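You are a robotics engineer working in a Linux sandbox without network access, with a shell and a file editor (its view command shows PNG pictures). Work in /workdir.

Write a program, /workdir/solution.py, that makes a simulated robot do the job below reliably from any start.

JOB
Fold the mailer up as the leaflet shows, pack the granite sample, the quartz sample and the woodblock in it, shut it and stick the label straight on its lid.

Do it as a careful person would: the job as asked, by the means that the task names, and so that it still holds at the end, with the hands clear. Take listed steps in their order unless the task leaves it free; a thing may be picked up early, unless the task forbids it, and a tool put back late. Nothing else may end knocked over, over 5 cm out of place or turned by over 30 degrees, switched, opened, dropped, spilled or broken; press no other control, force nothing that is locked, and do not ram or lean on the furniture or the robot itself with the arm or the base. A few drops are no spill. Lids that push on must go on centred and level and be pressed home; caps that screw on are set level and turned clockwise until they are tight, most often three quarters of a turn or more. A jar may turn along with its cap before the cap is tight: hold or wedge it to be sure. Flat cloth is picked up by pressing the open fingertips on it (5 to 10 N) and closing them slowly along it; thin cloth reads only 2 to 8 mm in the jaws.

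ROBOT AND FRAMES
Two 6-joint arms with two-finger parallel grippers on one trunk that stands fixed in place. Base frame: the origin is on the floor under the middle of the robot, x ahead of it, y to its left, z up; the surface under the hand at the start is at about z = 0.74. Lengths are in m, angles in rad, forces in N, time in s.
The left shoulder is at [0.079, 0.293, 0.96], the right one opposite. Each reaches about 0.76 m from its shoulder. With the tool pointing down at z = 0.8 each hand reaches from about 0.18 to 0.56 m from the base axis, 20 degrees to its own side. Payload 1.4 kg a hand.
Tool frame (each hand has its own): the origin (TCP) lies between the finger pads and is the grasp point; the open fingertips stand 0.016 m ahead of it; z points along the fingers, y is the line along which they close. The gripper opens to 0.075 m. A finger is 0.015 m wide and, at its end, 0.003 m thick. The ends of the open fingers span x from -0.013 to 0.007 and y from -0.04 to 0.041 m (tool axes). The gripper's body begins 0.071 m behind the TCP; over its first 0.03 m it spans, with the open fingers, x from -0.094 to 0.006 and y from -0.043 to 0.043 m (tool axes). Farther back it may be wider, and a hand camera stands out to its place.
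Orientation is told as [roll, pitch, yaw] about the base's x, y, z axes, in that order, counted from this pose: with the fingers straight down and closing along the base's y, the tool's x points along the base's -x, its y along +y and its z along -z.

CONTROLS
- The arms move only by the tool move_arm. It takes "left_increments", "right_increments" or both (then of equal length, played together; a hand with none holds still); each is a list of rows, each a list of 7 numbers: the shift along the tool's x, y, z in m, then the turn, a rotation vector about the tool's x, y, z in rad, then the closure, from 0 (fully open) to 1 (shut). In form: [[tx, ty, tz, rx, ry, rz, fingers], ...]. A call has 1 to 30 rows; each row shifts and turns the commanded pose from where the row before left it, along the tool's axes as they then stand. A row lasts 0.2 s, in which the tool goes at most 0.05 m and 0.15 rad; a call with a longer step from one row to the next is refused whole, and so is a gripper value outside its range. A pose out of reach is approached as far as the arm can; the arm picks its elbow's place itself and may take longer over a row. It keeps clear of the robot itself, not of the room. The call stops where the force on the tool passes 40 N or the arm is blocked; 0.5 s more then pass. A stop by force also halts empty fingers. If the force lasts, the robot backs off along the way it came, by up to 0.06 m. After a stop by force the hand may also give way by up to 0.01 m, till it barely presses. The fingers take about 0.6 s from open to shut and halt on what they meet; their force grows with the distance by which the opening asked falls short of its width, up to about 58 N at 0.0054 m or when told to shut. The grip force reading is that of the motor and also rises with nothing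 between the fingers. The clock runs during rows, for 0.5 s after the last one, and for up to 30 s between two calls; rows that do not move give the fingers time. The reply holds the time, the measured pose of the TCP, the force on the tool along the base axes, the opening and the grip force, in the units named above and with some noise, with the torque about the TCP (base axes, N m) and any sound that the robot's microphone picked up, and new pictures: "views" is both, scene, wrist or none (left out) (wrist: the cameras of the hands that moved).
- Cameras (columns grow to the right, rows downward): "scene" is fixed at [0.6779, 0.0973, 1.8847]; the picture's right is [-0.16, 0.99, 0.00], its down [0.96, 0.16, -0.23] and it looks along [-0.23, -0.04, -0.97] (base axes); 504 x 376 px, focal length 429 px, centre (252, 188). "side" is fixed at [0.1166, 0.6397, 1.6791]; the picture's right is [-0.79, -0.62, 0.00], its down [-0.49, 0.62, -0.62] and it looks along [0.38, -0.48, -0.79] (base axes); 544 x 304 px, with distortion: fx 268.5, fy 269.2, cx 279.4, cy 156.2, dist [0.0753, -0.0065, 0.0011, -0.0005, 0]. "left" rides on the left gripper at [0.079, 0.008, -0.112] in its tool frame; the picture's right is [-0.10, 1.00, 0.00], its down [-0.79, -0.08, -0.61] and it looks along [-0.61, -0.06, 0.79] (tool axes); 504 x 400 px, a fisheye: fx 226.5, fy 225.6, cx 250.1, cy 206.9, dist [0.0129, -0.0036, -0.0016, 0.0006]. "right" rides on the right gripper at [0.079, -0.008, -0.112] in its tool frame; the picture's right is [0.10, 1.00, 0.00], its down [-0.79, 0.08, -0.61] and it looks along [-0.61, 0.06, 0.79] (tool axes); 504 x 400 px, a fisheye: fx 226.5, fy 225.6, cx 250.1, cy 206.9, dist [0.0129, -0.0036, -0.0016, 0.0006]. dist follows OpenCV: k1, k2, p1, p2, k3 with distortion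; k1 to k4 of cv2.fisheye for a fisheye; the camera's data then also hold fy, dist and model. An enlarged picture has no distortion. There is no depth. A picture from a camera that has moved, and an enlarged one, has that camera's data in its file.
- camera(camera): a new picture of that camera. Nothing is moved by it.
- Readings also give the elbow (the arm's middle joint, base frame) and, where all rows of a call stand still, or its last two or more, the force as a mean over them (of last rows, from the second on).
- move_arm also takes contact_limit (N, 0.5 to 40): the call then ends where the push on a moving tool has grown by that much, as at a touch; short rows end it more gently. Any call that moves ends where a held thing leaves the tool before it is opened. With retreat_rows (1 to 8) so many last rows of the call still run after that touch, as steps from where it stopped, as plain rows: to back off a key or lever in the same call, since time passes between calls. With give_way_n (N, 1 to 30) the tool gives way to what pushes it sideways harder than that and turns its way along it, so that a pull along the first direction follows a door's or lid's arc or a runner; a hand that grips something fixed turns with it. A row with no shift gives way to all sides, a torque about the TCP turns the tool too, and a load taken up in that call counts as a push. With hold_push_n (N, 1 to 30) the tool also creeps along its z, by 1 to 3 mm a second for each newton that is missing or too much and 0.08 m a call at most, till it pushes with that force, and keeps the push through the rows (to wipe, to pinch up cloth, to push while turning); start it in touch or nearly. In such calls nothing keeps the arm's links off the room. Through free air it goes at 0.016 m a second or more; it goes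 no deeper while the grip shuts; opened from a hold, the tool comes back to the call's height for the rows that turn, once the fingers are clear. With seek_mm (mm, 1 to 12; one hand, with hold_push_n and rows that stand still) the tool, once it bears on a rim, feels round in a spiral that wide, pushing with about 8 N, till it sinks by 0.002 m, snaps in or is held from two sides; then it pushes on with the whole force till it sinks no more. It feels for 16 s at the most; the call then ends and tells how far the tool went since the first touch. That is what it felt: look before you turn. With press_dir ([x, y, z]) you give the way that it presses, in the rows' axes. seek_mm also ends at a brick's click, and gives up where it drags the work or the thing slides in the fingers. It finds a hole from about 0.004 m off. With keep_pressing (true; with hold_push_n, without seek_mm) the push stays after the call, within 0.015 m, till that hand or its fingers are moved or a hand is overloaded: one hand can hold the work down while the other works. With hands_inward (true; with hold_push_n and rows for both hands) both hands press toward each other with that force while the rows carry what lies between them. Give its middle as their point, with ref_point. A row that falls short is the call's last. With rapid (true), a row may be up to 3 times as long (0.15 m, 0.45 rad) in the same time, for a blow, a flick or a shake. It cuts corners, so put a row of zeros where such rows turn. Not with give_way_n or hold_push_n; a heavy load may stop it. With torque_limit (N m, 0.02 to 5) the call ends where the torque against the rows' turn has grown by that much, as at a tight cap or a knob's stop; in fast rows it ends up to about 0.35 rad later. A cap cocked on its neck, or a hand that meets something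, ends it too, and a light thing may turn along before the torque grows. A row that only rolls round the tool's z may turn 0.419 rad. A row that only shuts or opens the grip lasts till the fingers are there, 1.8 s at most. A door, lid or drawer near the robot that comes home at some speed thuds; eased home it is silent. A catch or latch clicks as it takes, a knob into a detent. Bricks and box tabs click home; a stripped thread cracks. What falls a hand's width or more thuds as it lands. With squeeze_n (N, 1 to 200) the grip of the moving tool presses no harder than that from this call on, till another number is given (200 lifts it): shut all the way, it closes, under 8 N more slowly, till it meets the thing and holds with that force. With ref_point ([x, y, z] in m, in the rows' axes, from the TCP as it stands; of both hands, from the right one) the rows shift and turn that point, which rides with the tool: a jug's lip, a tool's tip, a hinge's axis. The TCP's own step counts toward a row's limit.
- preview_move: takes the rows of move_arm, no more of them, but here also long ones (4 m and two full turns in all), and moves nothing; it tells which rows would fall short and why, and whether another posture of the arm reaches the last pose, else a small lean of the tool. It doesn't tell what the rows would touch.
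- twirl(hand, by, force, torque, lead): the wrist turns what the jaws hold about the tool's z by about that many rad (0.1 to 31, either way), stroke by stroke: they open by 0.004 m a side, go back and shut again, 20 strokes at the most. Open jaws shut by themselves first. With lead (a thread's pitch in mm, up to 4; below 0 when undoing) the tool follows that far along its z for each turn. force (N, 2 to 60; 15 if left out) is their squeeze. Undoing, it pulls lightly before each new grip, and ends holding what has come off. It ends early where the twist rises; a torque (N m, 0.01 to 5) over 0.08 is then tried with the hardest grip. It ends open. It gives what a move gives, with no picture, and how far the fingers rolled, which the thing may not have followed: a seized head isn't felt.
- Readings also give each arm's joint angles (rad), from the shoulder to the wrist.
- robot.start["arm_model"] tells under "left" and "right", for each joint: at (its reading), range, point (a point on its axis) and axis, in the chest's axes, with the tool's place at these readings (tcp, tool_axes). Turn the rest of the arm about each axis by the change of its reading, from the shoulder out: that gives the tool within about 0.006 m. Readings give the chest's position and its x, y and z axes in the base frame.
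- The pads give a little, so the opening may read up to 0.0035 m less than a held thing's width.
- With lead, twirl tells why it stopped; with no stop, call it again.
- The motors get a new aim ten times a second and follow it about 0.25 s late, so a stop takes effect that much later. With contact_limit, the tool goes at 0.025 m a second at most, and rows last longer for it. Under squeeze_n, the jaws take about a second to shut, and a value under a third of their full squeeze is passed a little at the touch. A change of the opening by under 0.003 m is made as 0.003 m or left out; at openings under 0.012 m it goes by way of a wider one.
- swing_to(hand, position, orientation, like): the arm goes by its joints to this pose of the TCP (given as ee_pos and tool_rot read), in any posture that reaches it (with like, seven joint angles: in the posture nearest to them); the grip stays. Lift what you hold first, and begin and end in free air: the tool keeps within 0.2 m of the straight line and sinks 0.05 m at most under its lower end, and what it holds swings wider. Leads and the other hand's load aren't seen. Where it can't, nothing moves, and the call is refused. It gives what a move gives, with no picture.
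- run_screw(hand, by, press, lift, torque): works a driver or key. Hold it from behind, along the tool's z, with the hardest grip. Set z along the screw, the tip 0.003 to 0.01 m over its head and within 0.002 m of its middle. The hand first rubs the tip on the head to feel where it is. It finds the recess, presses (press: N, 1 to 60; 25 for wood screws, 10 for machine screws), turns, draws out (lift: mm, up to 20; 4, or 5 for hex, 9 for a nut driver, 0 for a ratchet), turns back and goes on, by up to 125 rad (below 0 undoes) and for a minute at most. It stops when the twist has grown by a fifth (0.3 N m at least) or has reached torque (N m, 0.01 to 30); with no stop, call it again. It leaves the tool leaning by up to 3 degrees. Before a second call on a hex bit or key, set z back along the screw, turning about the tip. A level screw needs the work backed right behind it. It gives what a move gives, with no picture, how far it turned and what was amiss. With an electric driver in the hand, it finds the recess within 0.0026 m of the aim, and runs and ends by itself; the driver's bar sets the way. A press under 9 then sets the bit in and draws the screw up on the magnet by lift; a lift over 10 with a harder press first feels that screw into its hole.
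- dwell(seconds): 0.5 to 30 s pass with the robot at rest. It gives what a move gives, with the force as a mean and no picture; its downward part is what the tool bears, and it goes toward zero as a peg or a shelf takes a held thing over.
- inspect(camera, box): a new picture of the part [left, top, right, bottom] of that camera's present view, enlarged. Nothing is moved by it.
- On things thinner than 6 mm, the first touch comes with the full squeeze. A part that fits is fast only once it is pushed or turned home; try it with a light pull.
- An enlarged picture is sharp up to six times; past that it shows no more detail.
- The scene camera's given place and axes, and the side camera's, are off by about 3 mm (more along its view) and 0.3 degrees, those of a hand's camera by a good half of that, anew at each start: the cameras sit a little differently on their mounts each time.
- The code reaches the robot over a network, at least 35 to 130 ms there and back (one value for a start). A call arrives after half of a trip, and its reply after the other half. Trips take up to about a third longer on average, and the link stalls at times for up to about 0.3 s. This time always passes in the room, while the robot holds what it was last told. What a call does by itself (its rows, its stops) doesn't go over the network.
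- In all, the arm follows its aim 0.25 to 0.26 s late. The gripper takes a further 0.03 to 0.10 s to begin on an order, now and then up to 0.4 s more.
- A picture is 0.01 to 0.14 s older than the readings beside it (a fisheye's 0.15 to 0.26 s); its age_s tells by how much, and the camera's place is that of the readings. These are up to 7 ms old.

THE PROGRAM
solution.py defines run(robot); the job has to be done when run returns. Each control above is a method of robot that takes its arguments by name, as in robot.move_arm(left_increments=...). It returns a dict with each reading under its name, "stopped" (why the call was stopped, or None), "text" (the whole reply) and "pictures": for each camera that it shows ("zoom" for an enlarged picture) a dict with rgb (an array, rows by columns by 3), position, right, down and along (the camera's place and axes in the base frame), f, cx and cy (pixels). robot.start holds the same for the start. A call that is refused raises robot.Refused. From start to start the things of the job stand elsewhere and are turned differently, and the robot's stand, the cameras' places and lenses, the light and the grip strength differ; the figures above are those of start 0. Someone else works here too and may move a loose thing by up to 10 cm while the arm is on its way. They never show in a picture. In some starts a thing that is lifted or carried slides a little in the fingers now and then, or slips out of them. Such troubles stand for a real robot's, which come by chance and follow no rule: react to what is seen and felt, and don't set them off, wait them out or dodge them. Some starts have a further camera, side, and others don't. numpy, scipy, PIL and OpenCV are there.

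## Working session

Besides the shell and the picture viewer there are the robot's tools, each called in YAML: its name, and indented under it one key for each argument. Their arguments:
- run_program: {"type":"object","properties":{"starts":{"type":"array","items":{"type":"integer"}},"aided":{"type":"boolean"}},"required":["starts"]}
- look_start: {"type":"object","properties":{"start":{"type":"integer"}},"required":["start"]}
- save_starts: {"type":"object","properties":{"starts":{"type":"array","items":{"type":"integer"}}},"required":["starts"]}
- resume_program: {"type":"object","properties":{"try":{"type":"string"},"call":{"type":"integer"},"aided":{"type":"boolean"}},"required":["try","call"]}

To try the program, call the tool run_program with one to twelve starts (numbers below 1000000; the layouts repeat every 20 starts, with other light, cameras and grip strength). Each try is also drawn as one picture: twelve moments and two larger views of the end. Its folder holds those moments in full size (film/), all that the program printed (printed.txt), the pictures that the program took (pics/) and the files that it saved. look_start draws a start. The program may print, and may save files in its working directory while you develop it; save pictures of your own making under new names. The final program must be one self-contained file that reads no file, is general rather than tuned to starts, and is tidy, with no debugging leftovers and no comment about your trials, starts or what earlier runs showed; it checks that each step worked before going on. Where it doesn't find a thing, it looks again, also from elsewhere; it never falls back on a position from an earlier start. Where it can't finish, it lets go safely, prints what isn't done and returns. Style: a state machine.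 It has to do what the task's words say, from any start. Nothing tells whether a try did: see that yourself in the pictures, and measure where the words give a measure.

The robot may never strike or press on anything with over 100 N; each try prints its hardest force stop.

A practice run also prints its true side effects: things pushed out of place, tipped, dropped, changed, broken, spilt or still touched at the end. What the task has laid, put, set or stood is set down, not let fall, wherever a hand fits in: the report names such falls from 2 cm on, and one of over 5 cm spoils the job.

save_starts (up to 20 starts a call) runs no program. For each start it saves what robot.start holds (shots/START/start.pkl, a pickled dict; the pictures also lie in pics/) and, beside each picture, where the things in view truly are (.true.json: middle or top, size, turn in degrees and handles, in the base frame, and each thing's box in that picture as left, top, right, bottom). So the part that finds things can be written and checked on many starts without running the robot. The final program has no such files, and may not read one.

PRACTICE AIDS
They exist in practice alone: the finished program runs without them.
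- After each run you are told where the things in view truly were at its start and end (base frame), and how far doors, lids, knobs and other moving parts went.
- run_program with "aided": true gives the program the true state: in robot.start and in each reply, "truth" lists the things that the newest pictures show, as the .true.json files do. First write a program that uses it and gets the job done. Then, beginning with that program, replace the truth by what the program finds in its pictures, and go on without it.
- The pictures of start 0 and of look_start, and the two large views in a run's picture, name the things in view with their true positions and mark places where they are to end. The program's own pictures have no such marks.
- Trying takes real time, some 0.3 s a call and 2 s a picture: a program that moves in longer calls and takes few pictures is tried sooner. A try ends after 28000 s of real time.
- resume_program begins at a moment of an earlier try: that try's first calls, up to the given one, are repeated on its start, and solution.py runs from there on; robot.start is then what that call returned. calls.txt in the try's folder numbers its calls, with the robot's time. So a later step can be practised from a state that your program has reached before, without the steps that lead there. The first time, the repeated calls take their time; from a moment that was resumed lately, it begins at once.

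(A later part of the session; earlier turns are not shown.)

```bash
cd /workdir; cat dev.py; cat tools/build.py; cat src/c_model.py
```

```text
import base64, zlib, pickle, time, traceback
np.set_printoptions(precision=1, suppress=True, linewidth=200)
LOG = open("log.txt", "w"); TRACE = open("trace.pkl", "wb")
def log(*a): print(*a, file=LOG, flush=True)
SHORT = {"front": "front wall", "back": "back wall", "lid": "lid", "tuck": "tuck flap"}
for _s in SIDE:
    SHORT.update({_s + " front ear": _s + " front ear", _s + " back ear": _s + " back ear", _s + " outer": _s + " outer wall",
                  _s + " top": _s + " wall top", _s + " inner": _s + " inner wall", _s + " wing": _s + " lid wing"})
LAYOUTS = [(0.404, 0.047), (0.349, 0.118), (0.415, 0.061), (0.454, -0.037), (0.474, -0.094), (0.36, 0.131), (0.49, -0.028), (0.469, 0.162), (0.34, 0.088), (0.451, 0.098), (0.453, 0.157), (0.448, 0.02), (0.426, 0.05), (0.451, 0.333), (0.472, 0.073), (0.497, 0.134), (0.352, 0.002), (0.449, 0.017), (0.455, 0.194), (0.417, 0.177)]
def abbr(n): return "".join(w[0] for w in n.split()) if " " in n else n[:4]


class Tap:
    """Counts calls and keeps the truth."""
    def __init__(s, robot, n=0):
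        s.r, s.n, s.start, s.Refused, s.truth, s.t = robot, n, robot.start, robot.Refused, {}, robot.start.get("t", 0)
        s.keep(robot.start); s.job = None
        if "left" not in (s.start.get("pictures") or {}):
            dummy = dict(rgb=np.zeros((4, 4, 3), np.uint8), position=[0, 0, 0], right=[1, 0, 0], down=[0, 1, 0], along=[0, 0, 1], f=1, cx=1, cy=1)
            s.start = {**s.start, "pictures": {"left": dummy, "right": dummy}}
    def keep(s, r):
        if r.get("truth"): s.truth = {e["name"]: e for e in r["truth"]}
        s.t = r.get("t", s.t)
    def __getattr__(s, name):
        def call(**k):
            s.n += 1
            r = getattr(s.r, name)(**k); s.keep(r)
            rec = {q: v for q, v in r.items() if q not in ("pictures",)}
            rec.update(n=s.n, call=name, opts={q: v for q, v in k.items() if "incr" not in q}, cams=list(r.get("pictures") or []))
            j = s.job
            if j and j.mailer: rec.update(mailer=(j.mailer.p, j.mailer.R, dict(j.mailer.angles)), hand=j.hand, scene_error=j.rig.scene_error,
                arms={h: dict(offsets=a.offsets, mount=a.mount, shift=a.shift, camera=a.camera, q=a.true_angles - a.offsets, aim=a.aim) for h, a in j.arms.items()})
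            pickle.dump(rec, TRACE); TRACE.flush()
            if name not in ("camera", "inspect"):
                for l in r["text"].split("\n"):
                    if not l.startswith(("t:", "left_", "right_", "chest")) and "joints allow" not in l and "stops so far" not in l and l.strip(): log("   TEXT #%d" % s.n, l[:200])
            return r
        return call


class Dev(Job):
    def __init__(s, robot):
        s.tap = Tap(robot); super().__init__(s.tap); s.tap.job = s
    def true_angles(s):
        return {n: s.tap.truth["mailer " + t]["now"] for n, t in SHORT.items() if "mailer " + t in s.tap.truth}
    def true_pose(s):
        m = s.tap.truth.get("mailer")
        if not m or s.mailer is None: return ""
        return "pose err %s %.1f tilt %s" % ((s.mailer.at(0, 0, 1.5) - m["centre"]) @ s.mailer.R * 1000, math.degrees(wrap(s.mailer.yaw - math.radians(m["yaw"]))), m.get("tilt"))
    def hands(s, only_helper=False):
        out = ""
        for h in (s.hand, OTHER[s.hand]):
            a = s.arms[h]
            if (h == s.hand and not only_helper) or np.any(a.aim["push"]):
                out += " %s %s d%s F%s w%.1f/%.0f" % (h[0], np.round(s.aim_of(h)).astype(int), np.round(s.place_of(h) - s.aim_of(h)).astype(int), np.round(a.push @ s.mailer.R * (-SIDE[s.hand], 1, 1)).astype(int), a.width * 1000, a.reading.get(h + '_finger_force', 0))
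        return out
    def note(s, tag, cams=None):
        if "dry" in s.tap.start: return
        if tag in ("hold", "slid"): return log(tag + s.hands(True))
        angles, pose, first = {}, "", s.tap.n + 1
        for c in cams or (s.hand,):
            if c in SIDE: s.rig.look(c)
            elif c in s.cams or c == "label":
                p, size = (s.arms["right"].tip, 0.08) if c == "label" else (s.mailer.at(0, 20, 40), 0.2) if s.mailer.angles["lid"] < 80 else (s.mailer.at(10, 0, 66), 0.09)
                if c == "label": c = "side" if "side" in s.cams else "scene"
                pic = Picture(s.cams[c]); u, v = pic.project(p); k = size * pic.f[0] / np.linalg.norm(p - pic.position); H, W = pic.rgb.shape[:2]
                s.tap.inspect(camera=c, box=[int(max(0, u - k * W / H)), int(max(0, v - k)), int(min(W, u + k * W / H)), int(min(H, v + k))])
            angles.update(s.true_angles()); pose = s.true_pose() or pose
            e = s.tap.truth.get("label")
            if e and hasattr(s, "spin"): angles = {}; pose = "label %s yaw %.1f tilt %s size %s" % ((e["centre"] - s.mailer.p) @ s.mailer.R * 1000, e["yaw"] - math.degrees(s.mailer.yaw), e["tilt"], e["size"])
        log("%s #%d t%.0f" % (tag, first, s.tap.t) + s.hands(), "|", " ".join("%s=%.0f" % (abbr(n), a) for n, a in angles.items() if abs(a) > 1 or abs(s.mailer.angles[n]) > 1), "|", pose)
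    def observe(s, hand=None, expect=None, *a, **k):
        if "dry" in s.tap.start:
            s.mailer = s.mailer.folded({n: float(np.ravel(a)[0]) for n, a in (expect or {}).items()}); return 200
        n = super().observe(hand, expect, *a, **k); t = s.true_angles()
        log("  look #%d %s n=%d" % (s.tap.n, hand, n), " ".join("%s %.0f/%s" % (abbr(m), s.mailer.angles[m], "%.0f" % t[m] if m in t else "?") for m in NAMES[1:] if m in (expect or {}) or abs(t.get(m, s.mailer.angles[m]) - s.mailer.angles[m]) > 3), s.true_pose())
        if CHEAT: s.mailer = s.mailer.folded(t)
        return n
    def true_blocks(s):
        return [np.r_[e["centre"][:2], math.radians(e["yaw"] + 90)] for n, e in s.tap.truth.items() if n.endswith("sample") or n == "woodblock"]
    def take_stock(s):
        super().take_stock(); tb = s.true_blocks(); e = s.tap.truth.get("label")
        err = lambda b, t: "%.0f,%.0f,%.0f" % (*(b[:2] - t[:2]) * 1000, (math.degrees(b[2] - t[2]) + 90) % 180 - 90)
        log("  stock #%d" % s.tap.n, [("%.3f,%.3f" % tuple(b[:2]), err(b, min(tb, key=lambda t: np.linalg.norm(t[:2] - b[:2]))) if tb else "") for b in s.blocks],
            e and err(s.label, np.r_[e["centre"][:2], math.radians(e["yaw"] + 90)]), s.true_pose())
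    def drag(s, b, g):
        log("  drag %.3f,%.3f -> %.3f,%.3f" % (*b[:2], *g[:2])); super().drag(b, g)
    def stroke(s, g, *a):
        m = s.mailer; super().stroke(g, *a)
        log("  stroke (%.3f %.3f %.0f) -> (%.3f %.3f %.0f) miss %s %.1f" % (*m.p[:2], math.degrees(m.yaw), *g.p[:2], math.degrees(g.yaw), (s.mailer.p - g.p)[:2] * 1000, math.degrees(wrap(s.mailer.yaw - g.yaw))))
    def save(s, state):
        keep = pack_up({k: v for k, v in s.__dict__.items() if k not in ("tap", "rig", "arms", "cams", "zone")})
        arms = {h: {k: v for k, v in a.__dict__.items()} for h, a in s.arms.items()}
        for a in arms.values(): a["reading"] = {k: v for k, v in a["reading"].items() if k not in ("pictures", "text", "truth")}
        cams = {c: {k: v for k, v in d.items() if k != "rgb"} | {"shape": np.shape(d["rgb"])} for c, d in s.cams.items()}
        open("state_%03d_%s.pkl" % (s.tap.n, state), "wb").write(zlib.compress(pickle.dumps(dict(state=state, n=s.tap.n, t=s.tap.t, keep=keep, arms=arms, cams=cams, scene_error=s.rig.scene_error))))
    def restore(s, d):
        s.__dict__.update(unpack(d["keep"])); s.tap.n = d["n"]; s.rig.scene_error = d["scene_error"]
        for h, a in d["arms"].items(): s.arms[h].__dict__.update(a)
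        s.cams = {c: {**v, "rgb": np.zeros(v["shape"], np.uint8) + 50} for c, v in d["cams"].items()}
        s.rig.scene = View(s.cams["scene"]); return d["state"] if d["state"] and not START else START


def pack_up(x):
    if type(x).__name__ in ("Box", "Ground", "Mailer"): return {"__class": type(x).__name__, **pack_up(x.__dict__)}
    if isinstance(x, dict): return {k: pack_up(v) for k, v in x.items()}
    if isinstance(x, list): return [pack_up(v) for v in x]
    return x.astype(np.float16) if isinstance(x, np.ndarray) and x.size > 1e4 and x.dtype == np.float32 else x
def unpack(x):
    if isinstance(x, dict) and "__class" in x:
        o = object.__new__(globals()[x["__class"]]); o.__dict__.update({k: unpack(v) for k, v in x.items() if k != "__class"}); return o
    if isinstance(x, dict): return {k: unpack(v) for k, v in x.items()}
    if isinstance(x, list): return [unpack(v) for v in x]
    return x.astype(np.float32) if isinstance(x, np.ndarray) and x.dtype == np.float16 else x


def dev_step(s, state):
    if state == STOP: return None
    s.visits = getattr(s, "visits", 0) + 1
    if s.visits > 60: return None
    log("== %s #%d t%.0f" % (state, s.tap.n, s.tap.t))
    try: state = Job.step(s, state)
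    except Trouble as e:
        log("TROUBLE %s" % e); s.note("failed", ("left", "right", "side"))
        if not RETRY: return None
        raise
    s.tap.dwell(seconds=0.5); s.save(state); return state
Dev.step = dev_step


def run(robot):
    job = Dev(robot); state = "survey"
    if "scene" in (robot.start.get("pictures") or {}) and robot.start.get("t", 0) == 0:
        m = job.tap.truth.get("mailer"); job.layout = m and int(np.argmin(np.linalg.norm(np.array(LAYOUTS) - m["centre"][:2], axis=1)))
        job.cams = {c: d for c, d in robot.start["pictures"].items() if c in ("scene", "side")}
    else:
        saved = [pickle.loads(zlib.decompress(base64.b64decode(b))) for b in SAVED]
        key = lambda r: np.r_[r["left_ee_pos"], r["right_ee_pos"]]
        state = job.restore(min(saved, key=lambda d: np.linalg.norm(key(d["arms"]["left"]["reading"]) - key(robot.start)) if "left_ee_pos" in robot.start else 0))
    try: job.run(state)
    except Exception as e:
        log(traceback.format_exc()); print("CRASH", e)
"""build.py [stop=STATE] [cheat=0] [state pkl files...] -> solution.py (dev build)"""
import sys,glob,base64,os
opt=dict(a.split('=',1) for a in sys.argv[1:] if '=' in a)
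src=''.join(open(f).read() for f in sorted(glob.glob('/workdir/src/[a-y]_*.py')))
saved=[base64.b64encode(open(a,'rb').read()).decode() for a in sys.argv[1:] if '=' not in a]
src+='\n\nSTART=%r\nSTOP=%r\nCHEAT=%s\nRETRY=%s\nSAVED=%r\n'%(opt.get('start'),opt.get('stop','-'),opt.get('cheat','0'),opt.get('retry','1'),saved)+open('/workdir/dev.py').read()
if os.path.exists('/workdir/over.py'): src+='\n'+open('/workdir/over.py').read()
open('/workdir/solution.py','w').write(src)

MM = 0.001
TABLE = 0.74
CARD = 3.0


def mirrored(half):
    return half + [(-u, v) for u, v in half[::-1] if u]


def cut_pattern():
    """The blank's panels: parent, a point on the crease, the way out from it, and the outline (mm, lying flat).

    u runs to the mailer's right, v from its front wall to its lid. Left and right are those of a person before it."""
    ear = [(99.8, 62.5), (151, 62.5), (155, 66.5), (155, 104), (130, 118.5), (99.8, 120.5)]
    panels = {
        "floor": (None, (0, 0), (0, 0), mirrored([(103.3, -59), (103.3, 59)])),
        "front": ("floor", (0, -59), (0, -1),
                  mirrored([(0, -111), (5.5, -112.5), (9.5, -116.5), (11, -122), (99.8, -122), (99.8, -59)])),
        "back": ("floor", (0, 59), (0, 1), mirrored([(99.8, 59), (99.8, 122)])),
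        "lid": ("back", (0, 122), (0, 1), mirrored([(92, 122), (92, 236.4)])),
        "tuck": ("lid", (0, 236.4), (0, 1),
                 mirrored([(87.5, 236.4), (87.5, 272), (86, 280), (81, 287.5), (74, 292.5), (65, 294)]))}
    for side, s in (("left", -1), ("right", 1)):
        for name, parent, outline in (
                ("front ear", "front", [(u, -v) for u, v in ear]),
                ("back ear", "back", ear),
                ("outer", "floor", [(103.3, -59), (110, -60.5), (166.3, -60.5), (166.3, 60.5), (110, 60.5), (103.3, 59)]),
                ("top", side + " outer", [(166.3, -56.5), (173.2, -56.5), (173.2, 56.5), (166.3, 56.5)]),
                ("inner", side + " top", [(173.2, -56.5), (234.5, -53.5), (234.5, -42), (237.5, -41), (237.5, -21),
                                          (234.5, -20), (234.5, 20), (237.5, 21), (237.5, 41), (234.5, 42),
                                          (234.5, 53.5), (173.2, 56.5)]),
                ("wing", "lid", [(92, 125), (100, 126.5), (110, 131), (120, 139), (130, 150), (138, 161),
                                 (146.5, 174), (146.5, 211.5), (92, 230)])):
            panels[side + " " + name] = (parent, (s * outline[0][0], 0), (s, 0), [(s * u, v) for u, v in outline])
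    return panels


PANELS = cut_pattern()
NAMES = list(PANELS)
SLOTS = [[(a * u, b * v) for u, v in ((94.5, 18.5), (94.5, 43.5), (99.2, 43.5), (99.2, 18.5))]
         for a in (-1, 1) for b in (-1, 1)]


def pattern_map():
    """The flat blank as a picture of panel numbers, four pixels to the millimetre."""
    image = np.full((1800, 2000), 255, np.uint8)
    for number, outline in [(i, PANELS[n][3]) for i, n in enumerate(NAMES)] + [(255, s) for s in SLOTS]:
        cv2.fillPoly(image, [np.round((np.array(outline) + (250, 140)) * 4).astype(np.int32)], number)
    return image


PATTERN = pattern_map()


def panel_at(uv):
    """The number of the panel at these places (mm) of the flat blank, 255 beside it."""
    ij = np.clip(np.nan_to_num(np.round((uv + (250, 140)) * 4)), 0, (1999, 1799)).astype(int)
    return PATTERN[ij[..., 1], ij[..., 0]]


def rim_samples(spacing=3.0):
    """Points along every panel's outline: panel number, place (mm) and outward direction."""
    out = []
    for number, outline in [(i, PANELS[n][3]) for i, n in enumerate(NAMES)] + [(0, s) for s in SLOTS]:
        corners = np.array(outline, float)
        for a, b in zip(corners, np.roll(corners, -1, 0)):
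            length = np.linalg.norm(b - a)
            normal = np.array([b[1] - a[1], a[0] - b[0]]) / length
            if panel_at((a + b) / 2 - 0.8 * normal) != number:
                normal = -normal
            count = int(length / spacing - 0.4)
            out += [(number, *(a + (b - a) * (k + 1) / (count + 1)), *normal) for k in range(count)]
    out = np.array(out)
    return out[:, 0].astype(int), out[:, 1:3], out[:, 3:5]


RIM_PANEL, RIM_PLACE, RIM_OUT = rim_samples()
FACE_PLACE = np.array([uv for uv in itertools.product(range(-230, 231, 20), range(-114, 294, 20)) if panel_at(np.array(uv)) != 255])
FACE_PANEL = panel_at(FACE_PLACE)


def lineage(name):
    return [] if name == "floor" else lineage(PANELS[name][0]) + [name]


class Mailer:
    """Where the mailer's floor lies and how far (degrees) each panel is folded."""

    def __init__(self, p, R, angles=None):
        self.p, self.R = np.array(p, float), np.array(R, float)
        self.angles = dict.fromkeys(NAMES[1:], 0.0)
        self.angles.update(angles or {})

    @classmethod
    def lying(cls, x, y, yaw, angles=None):
        return cls((x, y, TABLE), rot(EZ, yaw), angles)

    @property
    def yaw(self):
        return math.atan2(self.R[1, 0], self.R[0, 0])

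    def folded(self, angles):
        return Mailer(self.p, self.R, {**self.angles, **angles})

    def at(self, u, v, z):
        return self.p + self.R @ np.array([u, v, z]) * MM

    def frames(self):
        """For each panel the turn and shift that take its flat middle plane (m) into the base frame."""
        frames = {"floor": (self.R, self.at(0, 0, CARD / 2))}
        for name in NAMES[1:]:
            parent, crease, out, _ = PANELS[name]
            R, p = frames[parent]
            turned = R @ rot((out[1], -out[0], 0), math.radians(self.angles[name]))
            frames[name] = (turned, p + (R - turned)[:, :2] @ crease * MM)
        return frames

    def carried(self, panels, places):
        """Where these places of the flat blank (panel numbers, mm) now are, and their panels' axes."""
        R, p = (np.array(column)[panels] for column in zip(*self.frames().values()))
        return p + np.einsum("nij,nj->ni", R[:, :, :2], places) * MM, R

    def covers(self, origin, rays):
        """Which panel each ray meets first (255 for none), and after what length."""
        nearest, depth = np.full(len(rays), 255), np.full(len(rays), np.inf)
        for number, (R, p) in enumerate(self.frames().values()):
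            o, d = (origin - p) @ R / MM, rays @ R
            length = -o[2] / np.where(np.abs(d[:, 2]) < 1e-9, 1e-9, d[:, 2])
            hit = (panel_at(o[:2] + length[:, None] * d[:, :2]) == number) & (length > 0) & (length * MM < depth)
            nearest[hit], depth[hit] = number, length[hit] * MM
        return nearest, depth
```

```bash
cd /workdir; cat src/d_u_things.py; sed -n 1,150p src/d_track.py
```

```text
BLOCK = np.array([0.072, 0.04, 0.018])
LABEL = np.array([0.08, 0.06, 0.0])
FEEDER = np.array([0.118, 0.12, 0.075])
LABEL_LEVEL = TABLE + FEEDER[2]
CELL, LOW, HIGH = 0.004, np.array([0.0, -0.8]), np.array([1.0, 0.9])


def ahead_of(pose):
    """The direction of a pose on the table, which is x, y and the heading (rad) of the thing's length."""
    return np.array([math.cos(pose[2]), math.sin(pose[2]), 0])


class Box:
    """An upright box."""

    def __init__(self, pose, size, foot=TABLE):
        self.half, self.R = np.array(size) / 2, rot(EZ, pose[2])
        self.middle = np.array([pose[0], pose[1], foot + self.half[2]])

    @property
    def corners(self):
        return self.middle + (np.array(list(itertools.product((-1, 1), repeat=3))) * self.half) @ self.R.T

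    def distance(self, points):
        beyond = np.abs((points - self.middle) @ self.R) - self.half
        return np.linalg.norm(np.maximum(beyond, 0), axis=-1) + np.minimum(beyond.max(-1), 0)


def feeder_boxes(label):
    """The feeder's body, and the label that stands out from it."""
    return [Box(label + 0.043 * ahead_of(label), FEEDER), Box(label, (0.08, 0.1, 0.006), LABEL_LEVEL - 0.005)]


def paint(image, pixels, value):
    """Fills the convex hull of these pixels."""
    hull = cv2.convexHull(np.round(np.clip(pixels, -2000, 4000) * 16).astype(np.int32))
    return cv2.fillConvexPoly(image, hull, value, cv2.LINE_AA, 4)


def strangeness(view, mailer, boxes):
    """For each pixel: 1 where it is not table, -1 where it is, and 0 on the mailer and the boxes."""
    known = np.zeros(view.tone.shape, np.uint8)
    for number, (R, p) in enumerate(mailer.frames().values()):
        paint(known, view.project(p + RIM_PLACE[RIM_PANEL == number] @ R[:, :2].T * MM), 1)
    for box in boxes:
        paint(known, view.project(box.corners), 1)
    return np.clip((view.tone - 0.22) / 0.12, -1, 1) * (1 - cv2.dilate(known, np.ones((3, 3))))


def whiteness(view):
    """For each pixel: 1 where it is white, -1 where it is as dark as the table."""
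    grey = cv2.GaussianBlur(view.rgb.astype(np.float32), (0, 0), 0.7).mean(-1)
    level = grey / np.median(grey[view.tone < 0.15]) if (view.tone < 0.15).any() else 0 * grey
    return np.where(view.tone < 0.7, np.clip((level - 1.5) / 0.4, -1, 1), -1).astype(np.float32)


def best_places(layers, stencils, turns):
    """For each cell of the table's map, how well the stencils fit their layers there at best, and at what turn."""
    offsets = np.stack(np.meshgrid(*[np.arange(-32, 33) * CELL] * 2, indexing="ij"), -1)
    scores = np.array([sum(cv2.filter2D(layer, -1, stencil.astype(np.float32))
                           for layer, stencil in zip(layers, stencils(offsets @ rot(EZ, turn)[:2, :2]))) for turn in turns])
    return scores.max(0), turns[scores.argmax(0)]


def patch(offsets, size, hole=(0, 0)):
    """A rectangle's stencil, which takes the mean."""
    inside = (np.abs(offsets) <= np.array(size[:2]) / 2).all(-1) & ~(np.abs(offsets) < np.array(hole[:2]) / 2).all(-1)
    return inside / inside.sum()


def peak(score, turn):
    i, j = np.unravel_index(score.argmax(), score.shape)
    return np.array([*(LOW + np.array([i, j]) * CELL), turn[i, j]])


def fit_box(view, evidence, guess, size, foot=TABLE):
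    """Lays a box's outline on the evidence (1 for it, -1 against). Returns its pose and how well it stands out."""
    def covered(pose, size=size):
        return paint(np.zeros(evidence.shape, np.uint8), view.project(Box(pose, size, foot).corners), 255)

    steps = np.array([[0, 0, 0], [0.006, 0, 0], [0, 0.006, 0], [0, 0, 0.15]])
    for _ in range(2):
        guess = minimize(lambda pose: -np.vdot(covered(pose), evidence) / 255, guess, method="Nelder-Mead",
                         options=dict(initial_simplex=guess + steps, xatol=0.002, fatol=0.5, maxfev=120)).x
    inside, around = covered(guess) > 127, covered(guess, size + (0.024, 0.024, 0)) > 127
    if not inside.any():
        return guess, 0.0
    return guess, (evidence[inside].mean() - evidence[around & ~inside].sum() / max((around & ~inside).sum(), 1)) / 2


def search_label(view):
    """The white label on its dark feeder, which stands free on the table; roughly, or None."""
    white = whiteness(view)
    dark, table = (view.tone > 0.13) & (view.tone < 0.36) & (white < -0.99), view.tone < 0.13
    layers = [table_map(view, image.astype(np.float32), LOW, HIGH, CELL, LABEL_LEVEL, 0) for image in (white, dark, table)]
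    score, turn = best_places(layers, lambda o: (patch(o, LABEL), patch(o - (0.07, 0), (0.05, 0.11)),
                                                 2 * patch(o - (0.025, 0), (0.2, 0.2), (0.18, 0.17))),
                              np.radians(np.arange(0, 360, 8)))
    return peak(score, turn) if score.max() > 2.4 else None


def fit_label(view, guess):
    """The label's pose and how well it stands out; its print is painted over first."""
    width = np.linalg.norm(np.subtract(*view.project(np.r_[guess[:2], LABEL_LEVEL] + [(0, 0, 0), (0.008, 0, 0)])))
    white = cv2.morphologyEx(whiteness(view), cv2.MORPH_CLOSE, disc(width / 2))
    return fit_box(view, white, guess, LABEL, LABEL_LEVEL)


def disc(radius):
    return cv2.getStructuringElement(cv2.MORPH_ELLIPSE, (2 * round(radius) + 1,) * 2)


def bulky(layer):
    """The cells of a map that belong to things much larger than a sample."""
    strange = (layer > 0.1).astype(np.uint8)
    return cv2.dilate(cv2.morphologyEx(strange, cv2.MORPH_OPEN, disc(0.044 / CELL)), disc(0.024 / CELL)) * strange > 0


def search_blocks(view, evidence, edge, count):
    """The poses of up to so many samples on the table."""
    layer = table_map(view, evidence, LOW, HIGH, CELL, TABLE + BLOCK[2] / 2)
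    layer[bulky(layer)] = 0
    score, turn = best_places([layer], lambda o: [patch(o, BLOCK) - patch(o, BLOCK + 0.032, BLOCK + 0.012)],
                              np.radians(np.arange(0, 180, 12)))
    score[:round((edge - LOW[0]) / CELL)], found = 0, []
    while len(found) < count and score.max() > 1.2:
        guess = peak(score, turn)
        paint(score, (Box(guess, BLOCK + 0.03).corners[:, 1::-1] - LOW[::-1]) / CELL, 0)
        block, clearness = fit_box(view, evidence, guess, BLOCK)
        if clearness > 0.5:
            found.append(block)
    return found


class Ground:
    """A map of the table that tells how far a place is from the cells marked on it."""

    def __init__(self, marked, outlines=()):
        marked = marked.astype(np.uint8) * 255
        for points in outlines:
            paint(marked, (points[:, 1::-1] - LOW[::-1]) / CELL, 255)
        away = [cv2.distanceTransform(cells.astype(np.uint8), cv2.DIST_L2, 5) for cells in (marked < 128, marked >= 128)]
        self.distances = (away[0] - away[1]) * CELL

    def room(self, points):
        cells = np.round((np.asarray(points)[..., :2] - LOW) / CELL).astype(int)
        cells = np.clip(cells, 0, np.array(self.distances.shape) - 1)
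        return self.distances[cells[..., 0], cells[..., 1]]

WARMTH_GAP = 0.73


class View(Picture):
    """A picture with its pixels sorted into card (tone near 1) and table (tone near 0)."""

    def __init__(self, data):
        super().__init__(data)
        smooth = cv2.GaussianBlur(self.rgb.astype(np.float32), (0, 0), 0.9)
        warmth = np.log((smooth[..., 0] + 4) / (smooth[..., 2] + 4))
        levels = np.arange(-0.7, 1.0, 0.01)
        counts = np.histogram(warmth[smooth.max(-1) > 35], np.r_[levels, 1.0])[0].astype(np.float32)
        counts = np.sqrt(cv2.GaussianBlur(counts[None], (0, 0), 4)[0] + 1)
        table = levels[15 + np.argmax(counts[15:75] * counts[88:148])]
        self.red = smooth[..., 0]
        self.tone = ((warmth - table) / WARMTH_GAP).astype(np.float32)
        self.tone[smooth.max(-1) < 14] = 0.5

    def read(self, image, pixels, outside=0.5):
        pixels = pixels.astype(np.float32)
        return cv2.remap(image, pixels[..., 0], pixels[..., 1], cv2.INTER_LINEAR, borderValue=outside)


def outline_points(view, mailer):
    """The points of the mailer's outline in this view: panel, place, pixel, and the picture's outward direction."""
    middle, R = mailer.carried(RIM_PANEL, RIM_PLACE)
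    out = np.einsum("nij,nj->ni", R[:, :, :2], RIM_OUT)
    sight = middle - view.position
    sight /= np.linalg.norm(sight, axis=1)[:, None]
    facing = np.einsum("ni,ni->n", R[:, :, 2], sight)
    points = middle - np.sign(facing)[:, None] * R[:, :, 2] * CARD / 2 * MM
    pixels = view.project(points)
    along = view.project(points + np.cross(R[:, :, 2], out) * MM) - pixels
    across = along[:, ::-1] * (1, -1) / np.maximum(np.linalg.norm(along, axis=1), 1e-9)[:, None]
    across *= np.sign(((view.project(points + out * MM) - pixels) * across).sum(1))[:, None]
    height, width = view.red.shape
    keep = (np.abs(facing) > 0.15) & (sight @ view.axes[2] > 0.3)
    keep &= ((pixels > 4) & (pixels < (width - 5, height - 5))).all(1)
    for beyond in (1.0, 3.2):
        keep[keep] = mailer.covers(view.position, middle[keep] + out[keep] * beyond * MM - view.position)[0] == 255
    return RIM_PANEL[keep], points[keep], pixels[keep], across[keep]


def find_edges(view, pixels, across, reach):
    """How far (px) outward from each pixel the card gives way to the table or the floor; nan where it does not."""
    steps = np.arange(-reach - 4, reach + 8.0)
    line = pixels[:, None] + across[:, None] * steps[:, None]
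    red, tone = view.read(view.red, line, 0), view.read(view.tone, line)
    n = len(steps) - 11
    drop = (red[:, 2:n + 4] - red[:, 4:n + 6]) / (red[:, 1:n + 3] + 10)
    before, here, after = drop[:, :-2], drop[:, 1:-1], drop[:, 2:]
    beyond = np.min([tone[:, 4 + k:4 + k + n] for k in range(1, 7)], 0)
    table = (beyond < 0.25) | ((beyond < 0.62) & (red[:, 10:10 + n] > 0.5 * red[:, 2:2 + n]))
    good = (here >= before) & (here > after) & (here > 0.07) & (tone[:, 2:2 + n] > 0.72) & table
    place = steps[4:4 + n] + 0.5 * (before - after) / np.minimum(before - 2 * here + after, -1e-6)
    best = np.argmax(np.where(good, here / (1 + np.abs(place) / reach) ** 2, 0), 1)
    rows = np.arange(len(pixels))
    return np.where(good[rows, best], place[rows, best], np.nan)


def fit_mailer(view, guess, doubt, loose=None, reaches=(24, 16, 10, 6, 4, 3, 3)):
    """Lays the mailer's outline on the picture's.

    doubt: the covariance of the guess's shift and turn; loose: how unsure some creases are (degrees).
    Returns the mailer, what the picture tells of its pose (6 x 6) and how many points of the outline agree."""
    loose = loose or {}
    prior = np.diag(np.r_[np.zeros(6), 1 / np.radians(list(loose.values())) ** 2])
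    prior[:6, :6] = np.linalg.inv(doubt)
    x, mailer, told, agreeing = np.zeros(len(prior)), guess, np.zeros_like(prior), 0
    for reach in reaches:
        panel, points, pixels, across = outline_points(view, mailer)
        miss = find_edges(view, pixels, across, reach) if len(pixels) else np.zeros(0)
        seen = np.isfinite(miss)
        if seen.sum() < 12:
            return guess, np.zeros((6, 6)), 0
        panel, points, pixels, across, miss = panel[seen], points[seen], pixels[seen], across[seen], miss[seen]
        slope = np.stack([((view.project(points + e * 1e-5) - pixels) * across).sum(1) / 1e-5 for e in np.eye(3)], 1)
        J = [*slope.T, *np.cross(points - mailer.p, slope).T]
        frames = mailer.frames()
        for name in loose:
            (R, p), (_, crease, out, _) = frames[name], PANELS[name]
            carried = np.array([name in lineage(n) for n in NAMES])[panel]
            J.append(carried * (np.cross(points - p - R[:, :2] @ crease * MM, slope) @ R @ (out[1], -out[0], 0)))
        J, step = np.array(J).T, np.zeros(len(x))
        for scale in np.geomspace(reach, max(reach / 6, 0.7), 5):
            weight = 1 / (1 + ((miss - J @ step) / scale) ** 2) ** 2
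            told = J.T @ (J * weight[:, None]) / (2 * scale) ** 2
            step = np.linalg.solve(told + prior, J.T @ (weight * miss) / (2 * scale) ** 2 - prior @ x)
        x += step
        turn = from_rotvec(x[3:6])
        mailer = Mailer(guess.p + x[:3], turn @ guess.R,
                        {**guess.angles, **{n: guess.angles[n] + math.degrees(a) for n, a in zip(loose, x[6:])}})
        agreeing = int((np.abs(miss - J @ step) < 1.2).sum())
    if loose:
        told = told[:6, :6] - told[:6, 6:] @ np.linalg.solve((told + prior)[6:, 6:], told[6:, :6])
    return mailer, told, agreeing


def gainsaying(view, mailer):
    """How many points just inside the mailer's outline fall on bare table."""
    points = mailer.carried(RIM_PANEL, RIM_PLACE - 4 * RIM_OUT)[0]
    return int((view.read(view.tone, view.project(points)) < 0.15).sum())


def search_near(view, guess, far=0.12, turn=0.6):
    """The mailer, folded as guessed, moved to where it covers the most card and the least table."""
    evidence = cv2.GaussianBlur((view.tone > 0.7).astype(np.float32) - (view.tone < 0.25), (0, 0), 2)
    for count, share in ((21, 1), (9, 0.12)):
        points, steps = guess.carried(FACE_PANEL, FACE_PLACE)[0] - guess.p, np.linspace(-share, share, count)
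        places = guess.p + far * np.array(list(itertools.product(steps, steps, [0])))
        scores = [view.read(evidence, view.project(places[:, None] + points @ rot(EZ, a).T), 0).sum(1) for a in turn * steps]
        k, i = np.unravel_index(np.argmax(scores), np.shape(scores))
        guess = Mailer(places[i], rot(EZ, turn * steps[k]) @ guess.R, guess.angles)
    return guess


def table_map(view, image, low, high, cell, z=TABLE, outside=0.5):
    """The picture laid out on a level plane: rows run along x, columns along y."""
    x, y = np.meshgrid(np.arange(low[0], high[0], cell), np.arange(low[1], high[1], cell), indexing="ij")
    return view.read(image, view.project(np.stack([x, y, np.full_like(x, z)], -1)), outside)


def search_blank(view):
    """The flat blank anywhere on the table, or None."""
    cell, low, half = 0.005, np.array([-0.1, -0.6]), 0.32
    tone = table_map(view, view.tone, low, (1.0, 0.85), cell)
    evidence = (tone > 0.7).astype(np.float32) - (tone < 0.3)
    offsets = np.stack(np.meshgrid(*[np.arange(-half, half + 1e-6, cell)] * 2, indexing="ij"), -1) / MM
    best = (-np.inf,)
    for yaw in np.radians(np.arange(0, 360, 4)):
        inside = (panel_at(offsets @ rot(EZ, yaw)[:2, :2]) != 255).astype(np.float32)
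        score = cv2.matchTemplate(evidence, 2 * inside - cv2.dilate(inside, np.ones((9, 9))), cv2.TM_CCORR)
        _, top, _, (j, i) = cv2.minMaxLoc(score)
        best = max(best, (top / inside.sum(), *(low + half + np.array([i, j]) * cell), yaw))
    mailer, _, agreeing = fit_mailer(view, Mailer.lying(*best[1:]), lying_doubt(0.01, 0.06), reaches=(6, 4, 3, 3))
    return Mailer.lying(*mailer.p[:2], mailer.yaw) if best[0] > 0.6 and agreeing > 120 else None


def lying_doubt(shift, turn):
    return np.diag([shift, shift, 1e-5, 1e-5, 1e-5, turn]) ** 2


def near_edge(view):
    """The x of the table's edge before the robot."""
    cell, first = 0.001, 0.12
    tone = np.clip(table_map(view, view.tone, (first, -0.45), (0.42, 0.5), cell), -0.1, 0.45)
    step = np.percentile(tone[:-8] - tone[8:], 55, axis=1)
    weight = np.maximum(step - 0.6 * step.max(), 0) * (np.abs(np.arange(len(step)) - step.argmax()) < 10)
    return first + cell * (4 + weight @ np.arange(len(step)) / weight.sum())
```

```bash
cd /workdir; sed -n 1,50p src/a_kin.py; cat tools/dry.py; cat tools/sec.sh tools/lg.sh tools/tr.sh
```

```text
import itertools
import math
import re
from collections import Counter

import cv2
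import numpy as np
from scipy.optimize import minimize
from scipy.spatial.distance import cdist
from scipy.spatial.transform import Rotation

DOWN = np.diag([-1.0, 1.0, -1.0])
EX, EY, EZ = np.eye(3)
SIDE = {"left": 1.0, "right": -1.0}
Q_LOW = np.array([-2.58309, -1.53589, 0.03491, -1.53589, 0.03491, -2.05949])
Q_HIGH = np.array([3.01942, 2.05949, 3.05433, 1.53589, 3.10669, 2.05949])
Q_ZERO = np.array([0, 0, math.pi / 2, 0, math.pi / 2, 0])


def merit_of(option):
    return option[0]


def unit(v):
    v = np.asarray(v, float)
    return v / np.linalg.norm(v)


def rot(axis, angle):
    x, y, z = axis
    c, s = math.cos(angle), math.sin(angle)
    k = 1 - c
    return np.array([[c + x * x * k, x * y * k - z * s, x * z * k + y * s],
                     [x * y * k + z * s, c + y * y * k, y * z * k - x * s],
                     [x * z * k - y * s, y * z * k + x * s, c + z * z * k]])


def rotvec(R):
    return Rotation.from_matrix(R).as_rotvec()


def from_rotvec(v):
    a = np.linalg.norm(v)
    return rot(v / a, a) if a > 1e-12 else np.eye(3)


def from_rpy(rpy):
    return Rotation.from_euler("xyz", rpy).as_matrix() @ DOWN


"""dry.py LAYOUTS [stop=STATE] [touch=1] [times=1] : runs states without physics, reports tight spots"""
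import sys,os,pickle,functools,warnings,inspect as _i
warnings.simplefilter('ignore')
os.makedirs('/tmp/dry',exist_ok=True);os.chdir('/tmp/dry')
exec(compile(open('/workdir/solution.py').read(),'solution.py','exec'));exec(open('/workdir/tools/body.py').read())
@functools.lru_cache(None)
def cloud(w): return hand_cloud(w*0.001)
def gaps(st):
    C={};B={};out={}
    for h,(p,R,w) in st.items():
        C[h]=cloud(int(round(w*200))*5)@R.T+p;q=solve_arm(h,p,R);out['m'+h[0]]=margin(h,p,R)*1000/17.45
        B[h]=arm_balls(h,q)
        if getattr(JOB,'feeder',None): out['feed'+h[0]]=min(b.distance(C[h]).min() for b in JOB.feeder[:1 if hasattr(JOB,'spin') else 2])*1000
        out['cam'+h[0]]=(C[h][-12:,2].min()-0.74)*1000
        allp=np.r_[np.c_[C[h],np.zeros(len(C[h]))],B[h][8:]]
        out['body'+h[0]]=min(TRUNK.distance(skin_at(p,R,w)).min(),(TRUNK.distance(B[h][8:,:3])-B[h][8:,3]).min())*1000
    d=cKDTree(C['left']).query(C['right'],distance_upper_bound=0.06)[0].min()
    for a,b in (('left','right'),('right','left')):
        d=min(d,(cKDTree(C[a]).query(B[b][:,:3])[0]-B[b][:,3]).min())
    d=min(d,(np.linalg.norm(B['left'][:,None,:3]-B['right'][None,:,:3],axis=2)-B['left'][:,None,3]-B['right'][None,:,3]).min())
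    out['hh']=d*1000
    return out
_g=np.stack(np.meshgrid(np.arange(-240,240,3.),np.arange(-122,295,3.)),-1).reshape(-1,2);_n=panel_at(_g)
GRID={n:np.r_[_g[_n==i],RIM_PLACE[RIM_PANEL==i]] for i,n in enumerate(NAMES)}
def hand_depth(pts,p,R,w):
    """rough signed distance (mm) of points to the hand"""
    x,y,z=((pts-p)@R).T;h=TIP-z;ay=np.abs(y)
    x0,t=np.interp(h,FINGER[:,0],FINGER[:,1]),np.interp(h,FINGER[:,0],FINGER[:,2])
    fin=np.max([-h,h-0.08,(x0-x)*0.72,x-0.007,w/2-ay,ay-w/2-t],0)
    body=np.max([0.071-h+0.009,h-0.105,-0.096-x,x-0.007,ay-0.043],0)
    cyl=np.max([0.1-h,h-0.21,np.hypot(x+0.044,y)-0.031],0)
    cam=np.max([np.abs(x-0.088)-0.016,ay-0.019,np.abs(h-0.138)-0.016],0)
    rod=np.max([np.abs(x-0.035)-0.05,ay-0.006,np.abs(h-0.138)-0.006],0)
    return np.min([fin,body,cyl,cam,rod],0)*1000
def touching(m,h,p,R,w,lim=3):
    out={}
    q=solve_arm(h,p,R);B=arm_balls(h,q)[8:] if q is not None else np.zeros((0,4))
    for n,(Rn,pn) in m.frames().items():
        pts=pn+GRID[n]@Rn[:,:2].T*MM;d=hand_depth(pts,p,R,w).min()-1.5
        if len(B) and pts[:,2].max()>0.85: d=min(d,(np.linalg.norm(pts[:,None]-B[:,:3],axis=2)-B[:,3]).min()*1000)
        if d<lim and (pts[:,2].max()>0.75 or d<-3): out[h[0]+':'+abbr(n)]=d
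    return out
class Fake:
    class Refused(Exception): pass
    def __init__(s):
        s.start=pickle.load(open('/workdir/shots/2/start.pkl','rb'));s.start['dry']=1
    def dwell(s,**k): return dict(JOB.arms['left'].reading|{k:v for k,v in JOB.arms['right'].reading.items() if k.startswith('right')},text='',t=JOB.tap.t+k.get('seconds',0))
    camera=inspect=dwell
def dry_move(s,ways,rest=0,**opt):
    aims={h:s.arms[h].steps(w) for h,w in ways.items()};n=max(map(len,aims.values()))+rest
    plans={h:s.arms[h].commands(a+a[-1:]*(n-len(a))) for h,a in aims.items()};worst={}
    def keep(d,i):
        for k,v in d.items():
            if v<worst.get(k,(999,))[0]: worst[k]=(v,i)
    for i in range(n):
        for h in ways:
            a=s.arms[h];a.commanded,a.drag,a.aim=plans[h][i]
        if i%STRIDE and i<n-1: continue
        keep({k:v for k,v in gaps({h:(*a.commanded,a.aim['gap']) for h,a in s.arms.items()}).items() if k[:3]!='cam'},i)
        keep({k+('' if k[:3]=='cam' else "'"):v for k,v in gaps({h:(*a.tcp(a.aim),a.aim['gap']) for h,a in s.arms.items()}).items()},i)
        for h in ways:
            if JOB.mailer and TOUCH: keep(touching(JOB.mailer,h,*s.arms[h].tcp(s.arms[h].aim),s.arms[h].aim['gap']),i)
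    for h,a in s.arms.items():
        p,R=a.tcp(a.aim);q=solve_arm(h,p,R);P,A,_,_=chain(h,q);q=q+FLEX*(np.cross(A,p-P)@a.aim['push']);p,R=chain(h,q)[2:]
        a.reading={**a.reading,h+'_joint angles':np.insert(q,2,0),h+'_width':0.04 if abs(a.aim['gap']-0.03)<1e-6 else a.aim['gap'],h+'_ee_pos':p,h+'_wrist_force':-a.aim['push'],h+'_tool_rot':Rotation.from_matrix(R@DOWN).as_euler('xyz')}
    JOB.tap.t+=0.2*n+0.7;s.clicks+=1
    lim=LIM
    bad=' '.join('%s=%.0f@%d'%(k,v,i) for k,(v,i) in worst.items() if (TOUCH if ':' in k else v<lim[k[0]]))
    fr=[f for f in _i.stack() if f.filename=='solution.py' and f.function not in ('go','work','move','run')]
    if bad: print('  ','<'.join('%s:%d'%(f.function,f.lineno) for f in fr[:2]),JOB.hand[0],'n=%d'%n,bad)
    return True
Rig.move=dry_move;STRIDE=2;TOUCH=False;LIM={'m':1,'c':10,'b':4,'h':8,'f':8}
def truth(i):
    return {e['name']:e for f in glob.glob(f'/workdir/shots/{i}/pics/*.true.json') for e in json.load(open(f))['things']}
import glob,json
from PIL import Image
def loadv(f):
    d=json.load(open(f[:-4]+'.json'));d['rgb']=np.array(Image.open(f).convert('RGB'));return View(d)
class Dry(Dev):
    def look_over(s,around=None,half=0): s.park(*SIDE);return [s.view,s.view]
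    def take_stock(s):
        s.park(*SIDE)
        if not hasattr(s,'ground'):
            t=truth(s.i);P=lambda e:np.r_[e['centre'][:2],math.radians(e['yaw']+90)]
            s.blocks=[P(e) for n,e in t.items() if n.endswith('sample') or n=='woodblock'];s.label=P(t['label']);s.feeder=feeder_boxes(s.label)
            s.taken=bulky(table_map(s.view,strangeness(s.view,s.mailer,s.feeder),LOW,HIGH,CELL));s.taken[:round(0.55/CELL)]=False;s.taken[:25]=True
            s.ground=Ground(s.taken,[b.corners for b in s.feeder])
    def sight_block(s,h,b): return b
    def drag(s,b,g): super().drag(b,g);s.blocks=[g if x is b else x for x in s.blocks]
    def pick(s,h,b): r=super().pick(h,b);s.blocks=s.others(b);return r
def setup(i):
    global JOB
    JOB=Dry(Fake());JOB.i=JOB.layout=i;JOB.park(*SIDE)
    f=sorted(glob.glob('/workdir/runs/0[14]7_start%d/pics/*_scene.png'%i))[1:] or glob.glob('/workdir/shots/%d/pics/*scene.png'%i)
    JOB.view=loadv(f[0]);m=truth(i)['mailer'];JOB.mailer=Mailer.lying(*m['centre'][:2],math.radians(m['yaw']));JOB.edge=near_edge(JOB.view);return JOB
if __name__=='__main__':
    a=sys.argv[1:];opt=dict(x.split('=') for x in a if '=' in x);TOUCH='touch' in opt
    for i in [int(x) for x in a if x.isdigit()]:
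        job=setup(i);state='plan';print('--',i);ts=[]
        try:
            while state and state!=opt.get('stop') and len(ts)<40:
                t=job.tap.t;name=state;state=getattr(job,state)();ts.append('%s %.0f'%(name,job.tap.t-t))
        except Trouble as e: print('TROUBLE',state,e)
        print(', '.join(ts) if 'times' in opt else '',int(job.tap.t))
#!/bin/bash
# sec.sh RUN_startS STATE [lines]: log from the first visit of STATE on
awk "/^== $2/{p=1} p" /workdir/runs/$1/log.txt | grep -v "stops so far" | sed 's/pose err//; s/tilt 0$//; s/(the readings.*//; s/; the commanded.*//; s/ w0.0\/4[0-9]//g; s/  */ /g; s/\[ /[/g; s/rfe 0\/[0-9]* //' | cut -c1-${4:-210} | head -${3:-30}
#!/bin/bash
# lg.sh [run dir]: log of the newest run
d=${1:-$(ls -d /workdir/runs/* | tail -1)}; [ -d "$d" ] || d=$(ls -d /workdir/runs/$1* | tail -1); echo $d; cut -c1-300 $d/log.txt | sed 's/pose err//; s/tilt 0$//'
#!/bin/bash
# tr.sh RUN [before] [max]: lines before the first TROUBLEs
for d in /workdir/runs/$1*; do echo "-- $(basename $d)"; grep -v "^slid\|^hold" $d/log.txt | grep -m ${3:-1} -B ${2:-3} TROUBLE | sed 's/pose err//; s/tilt 0$//; s/(the readings.*//; s/; the commanded.*//; s/ l \[[^|]*w0.0[^|]*|/|/' | cut -c1-220; done
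```

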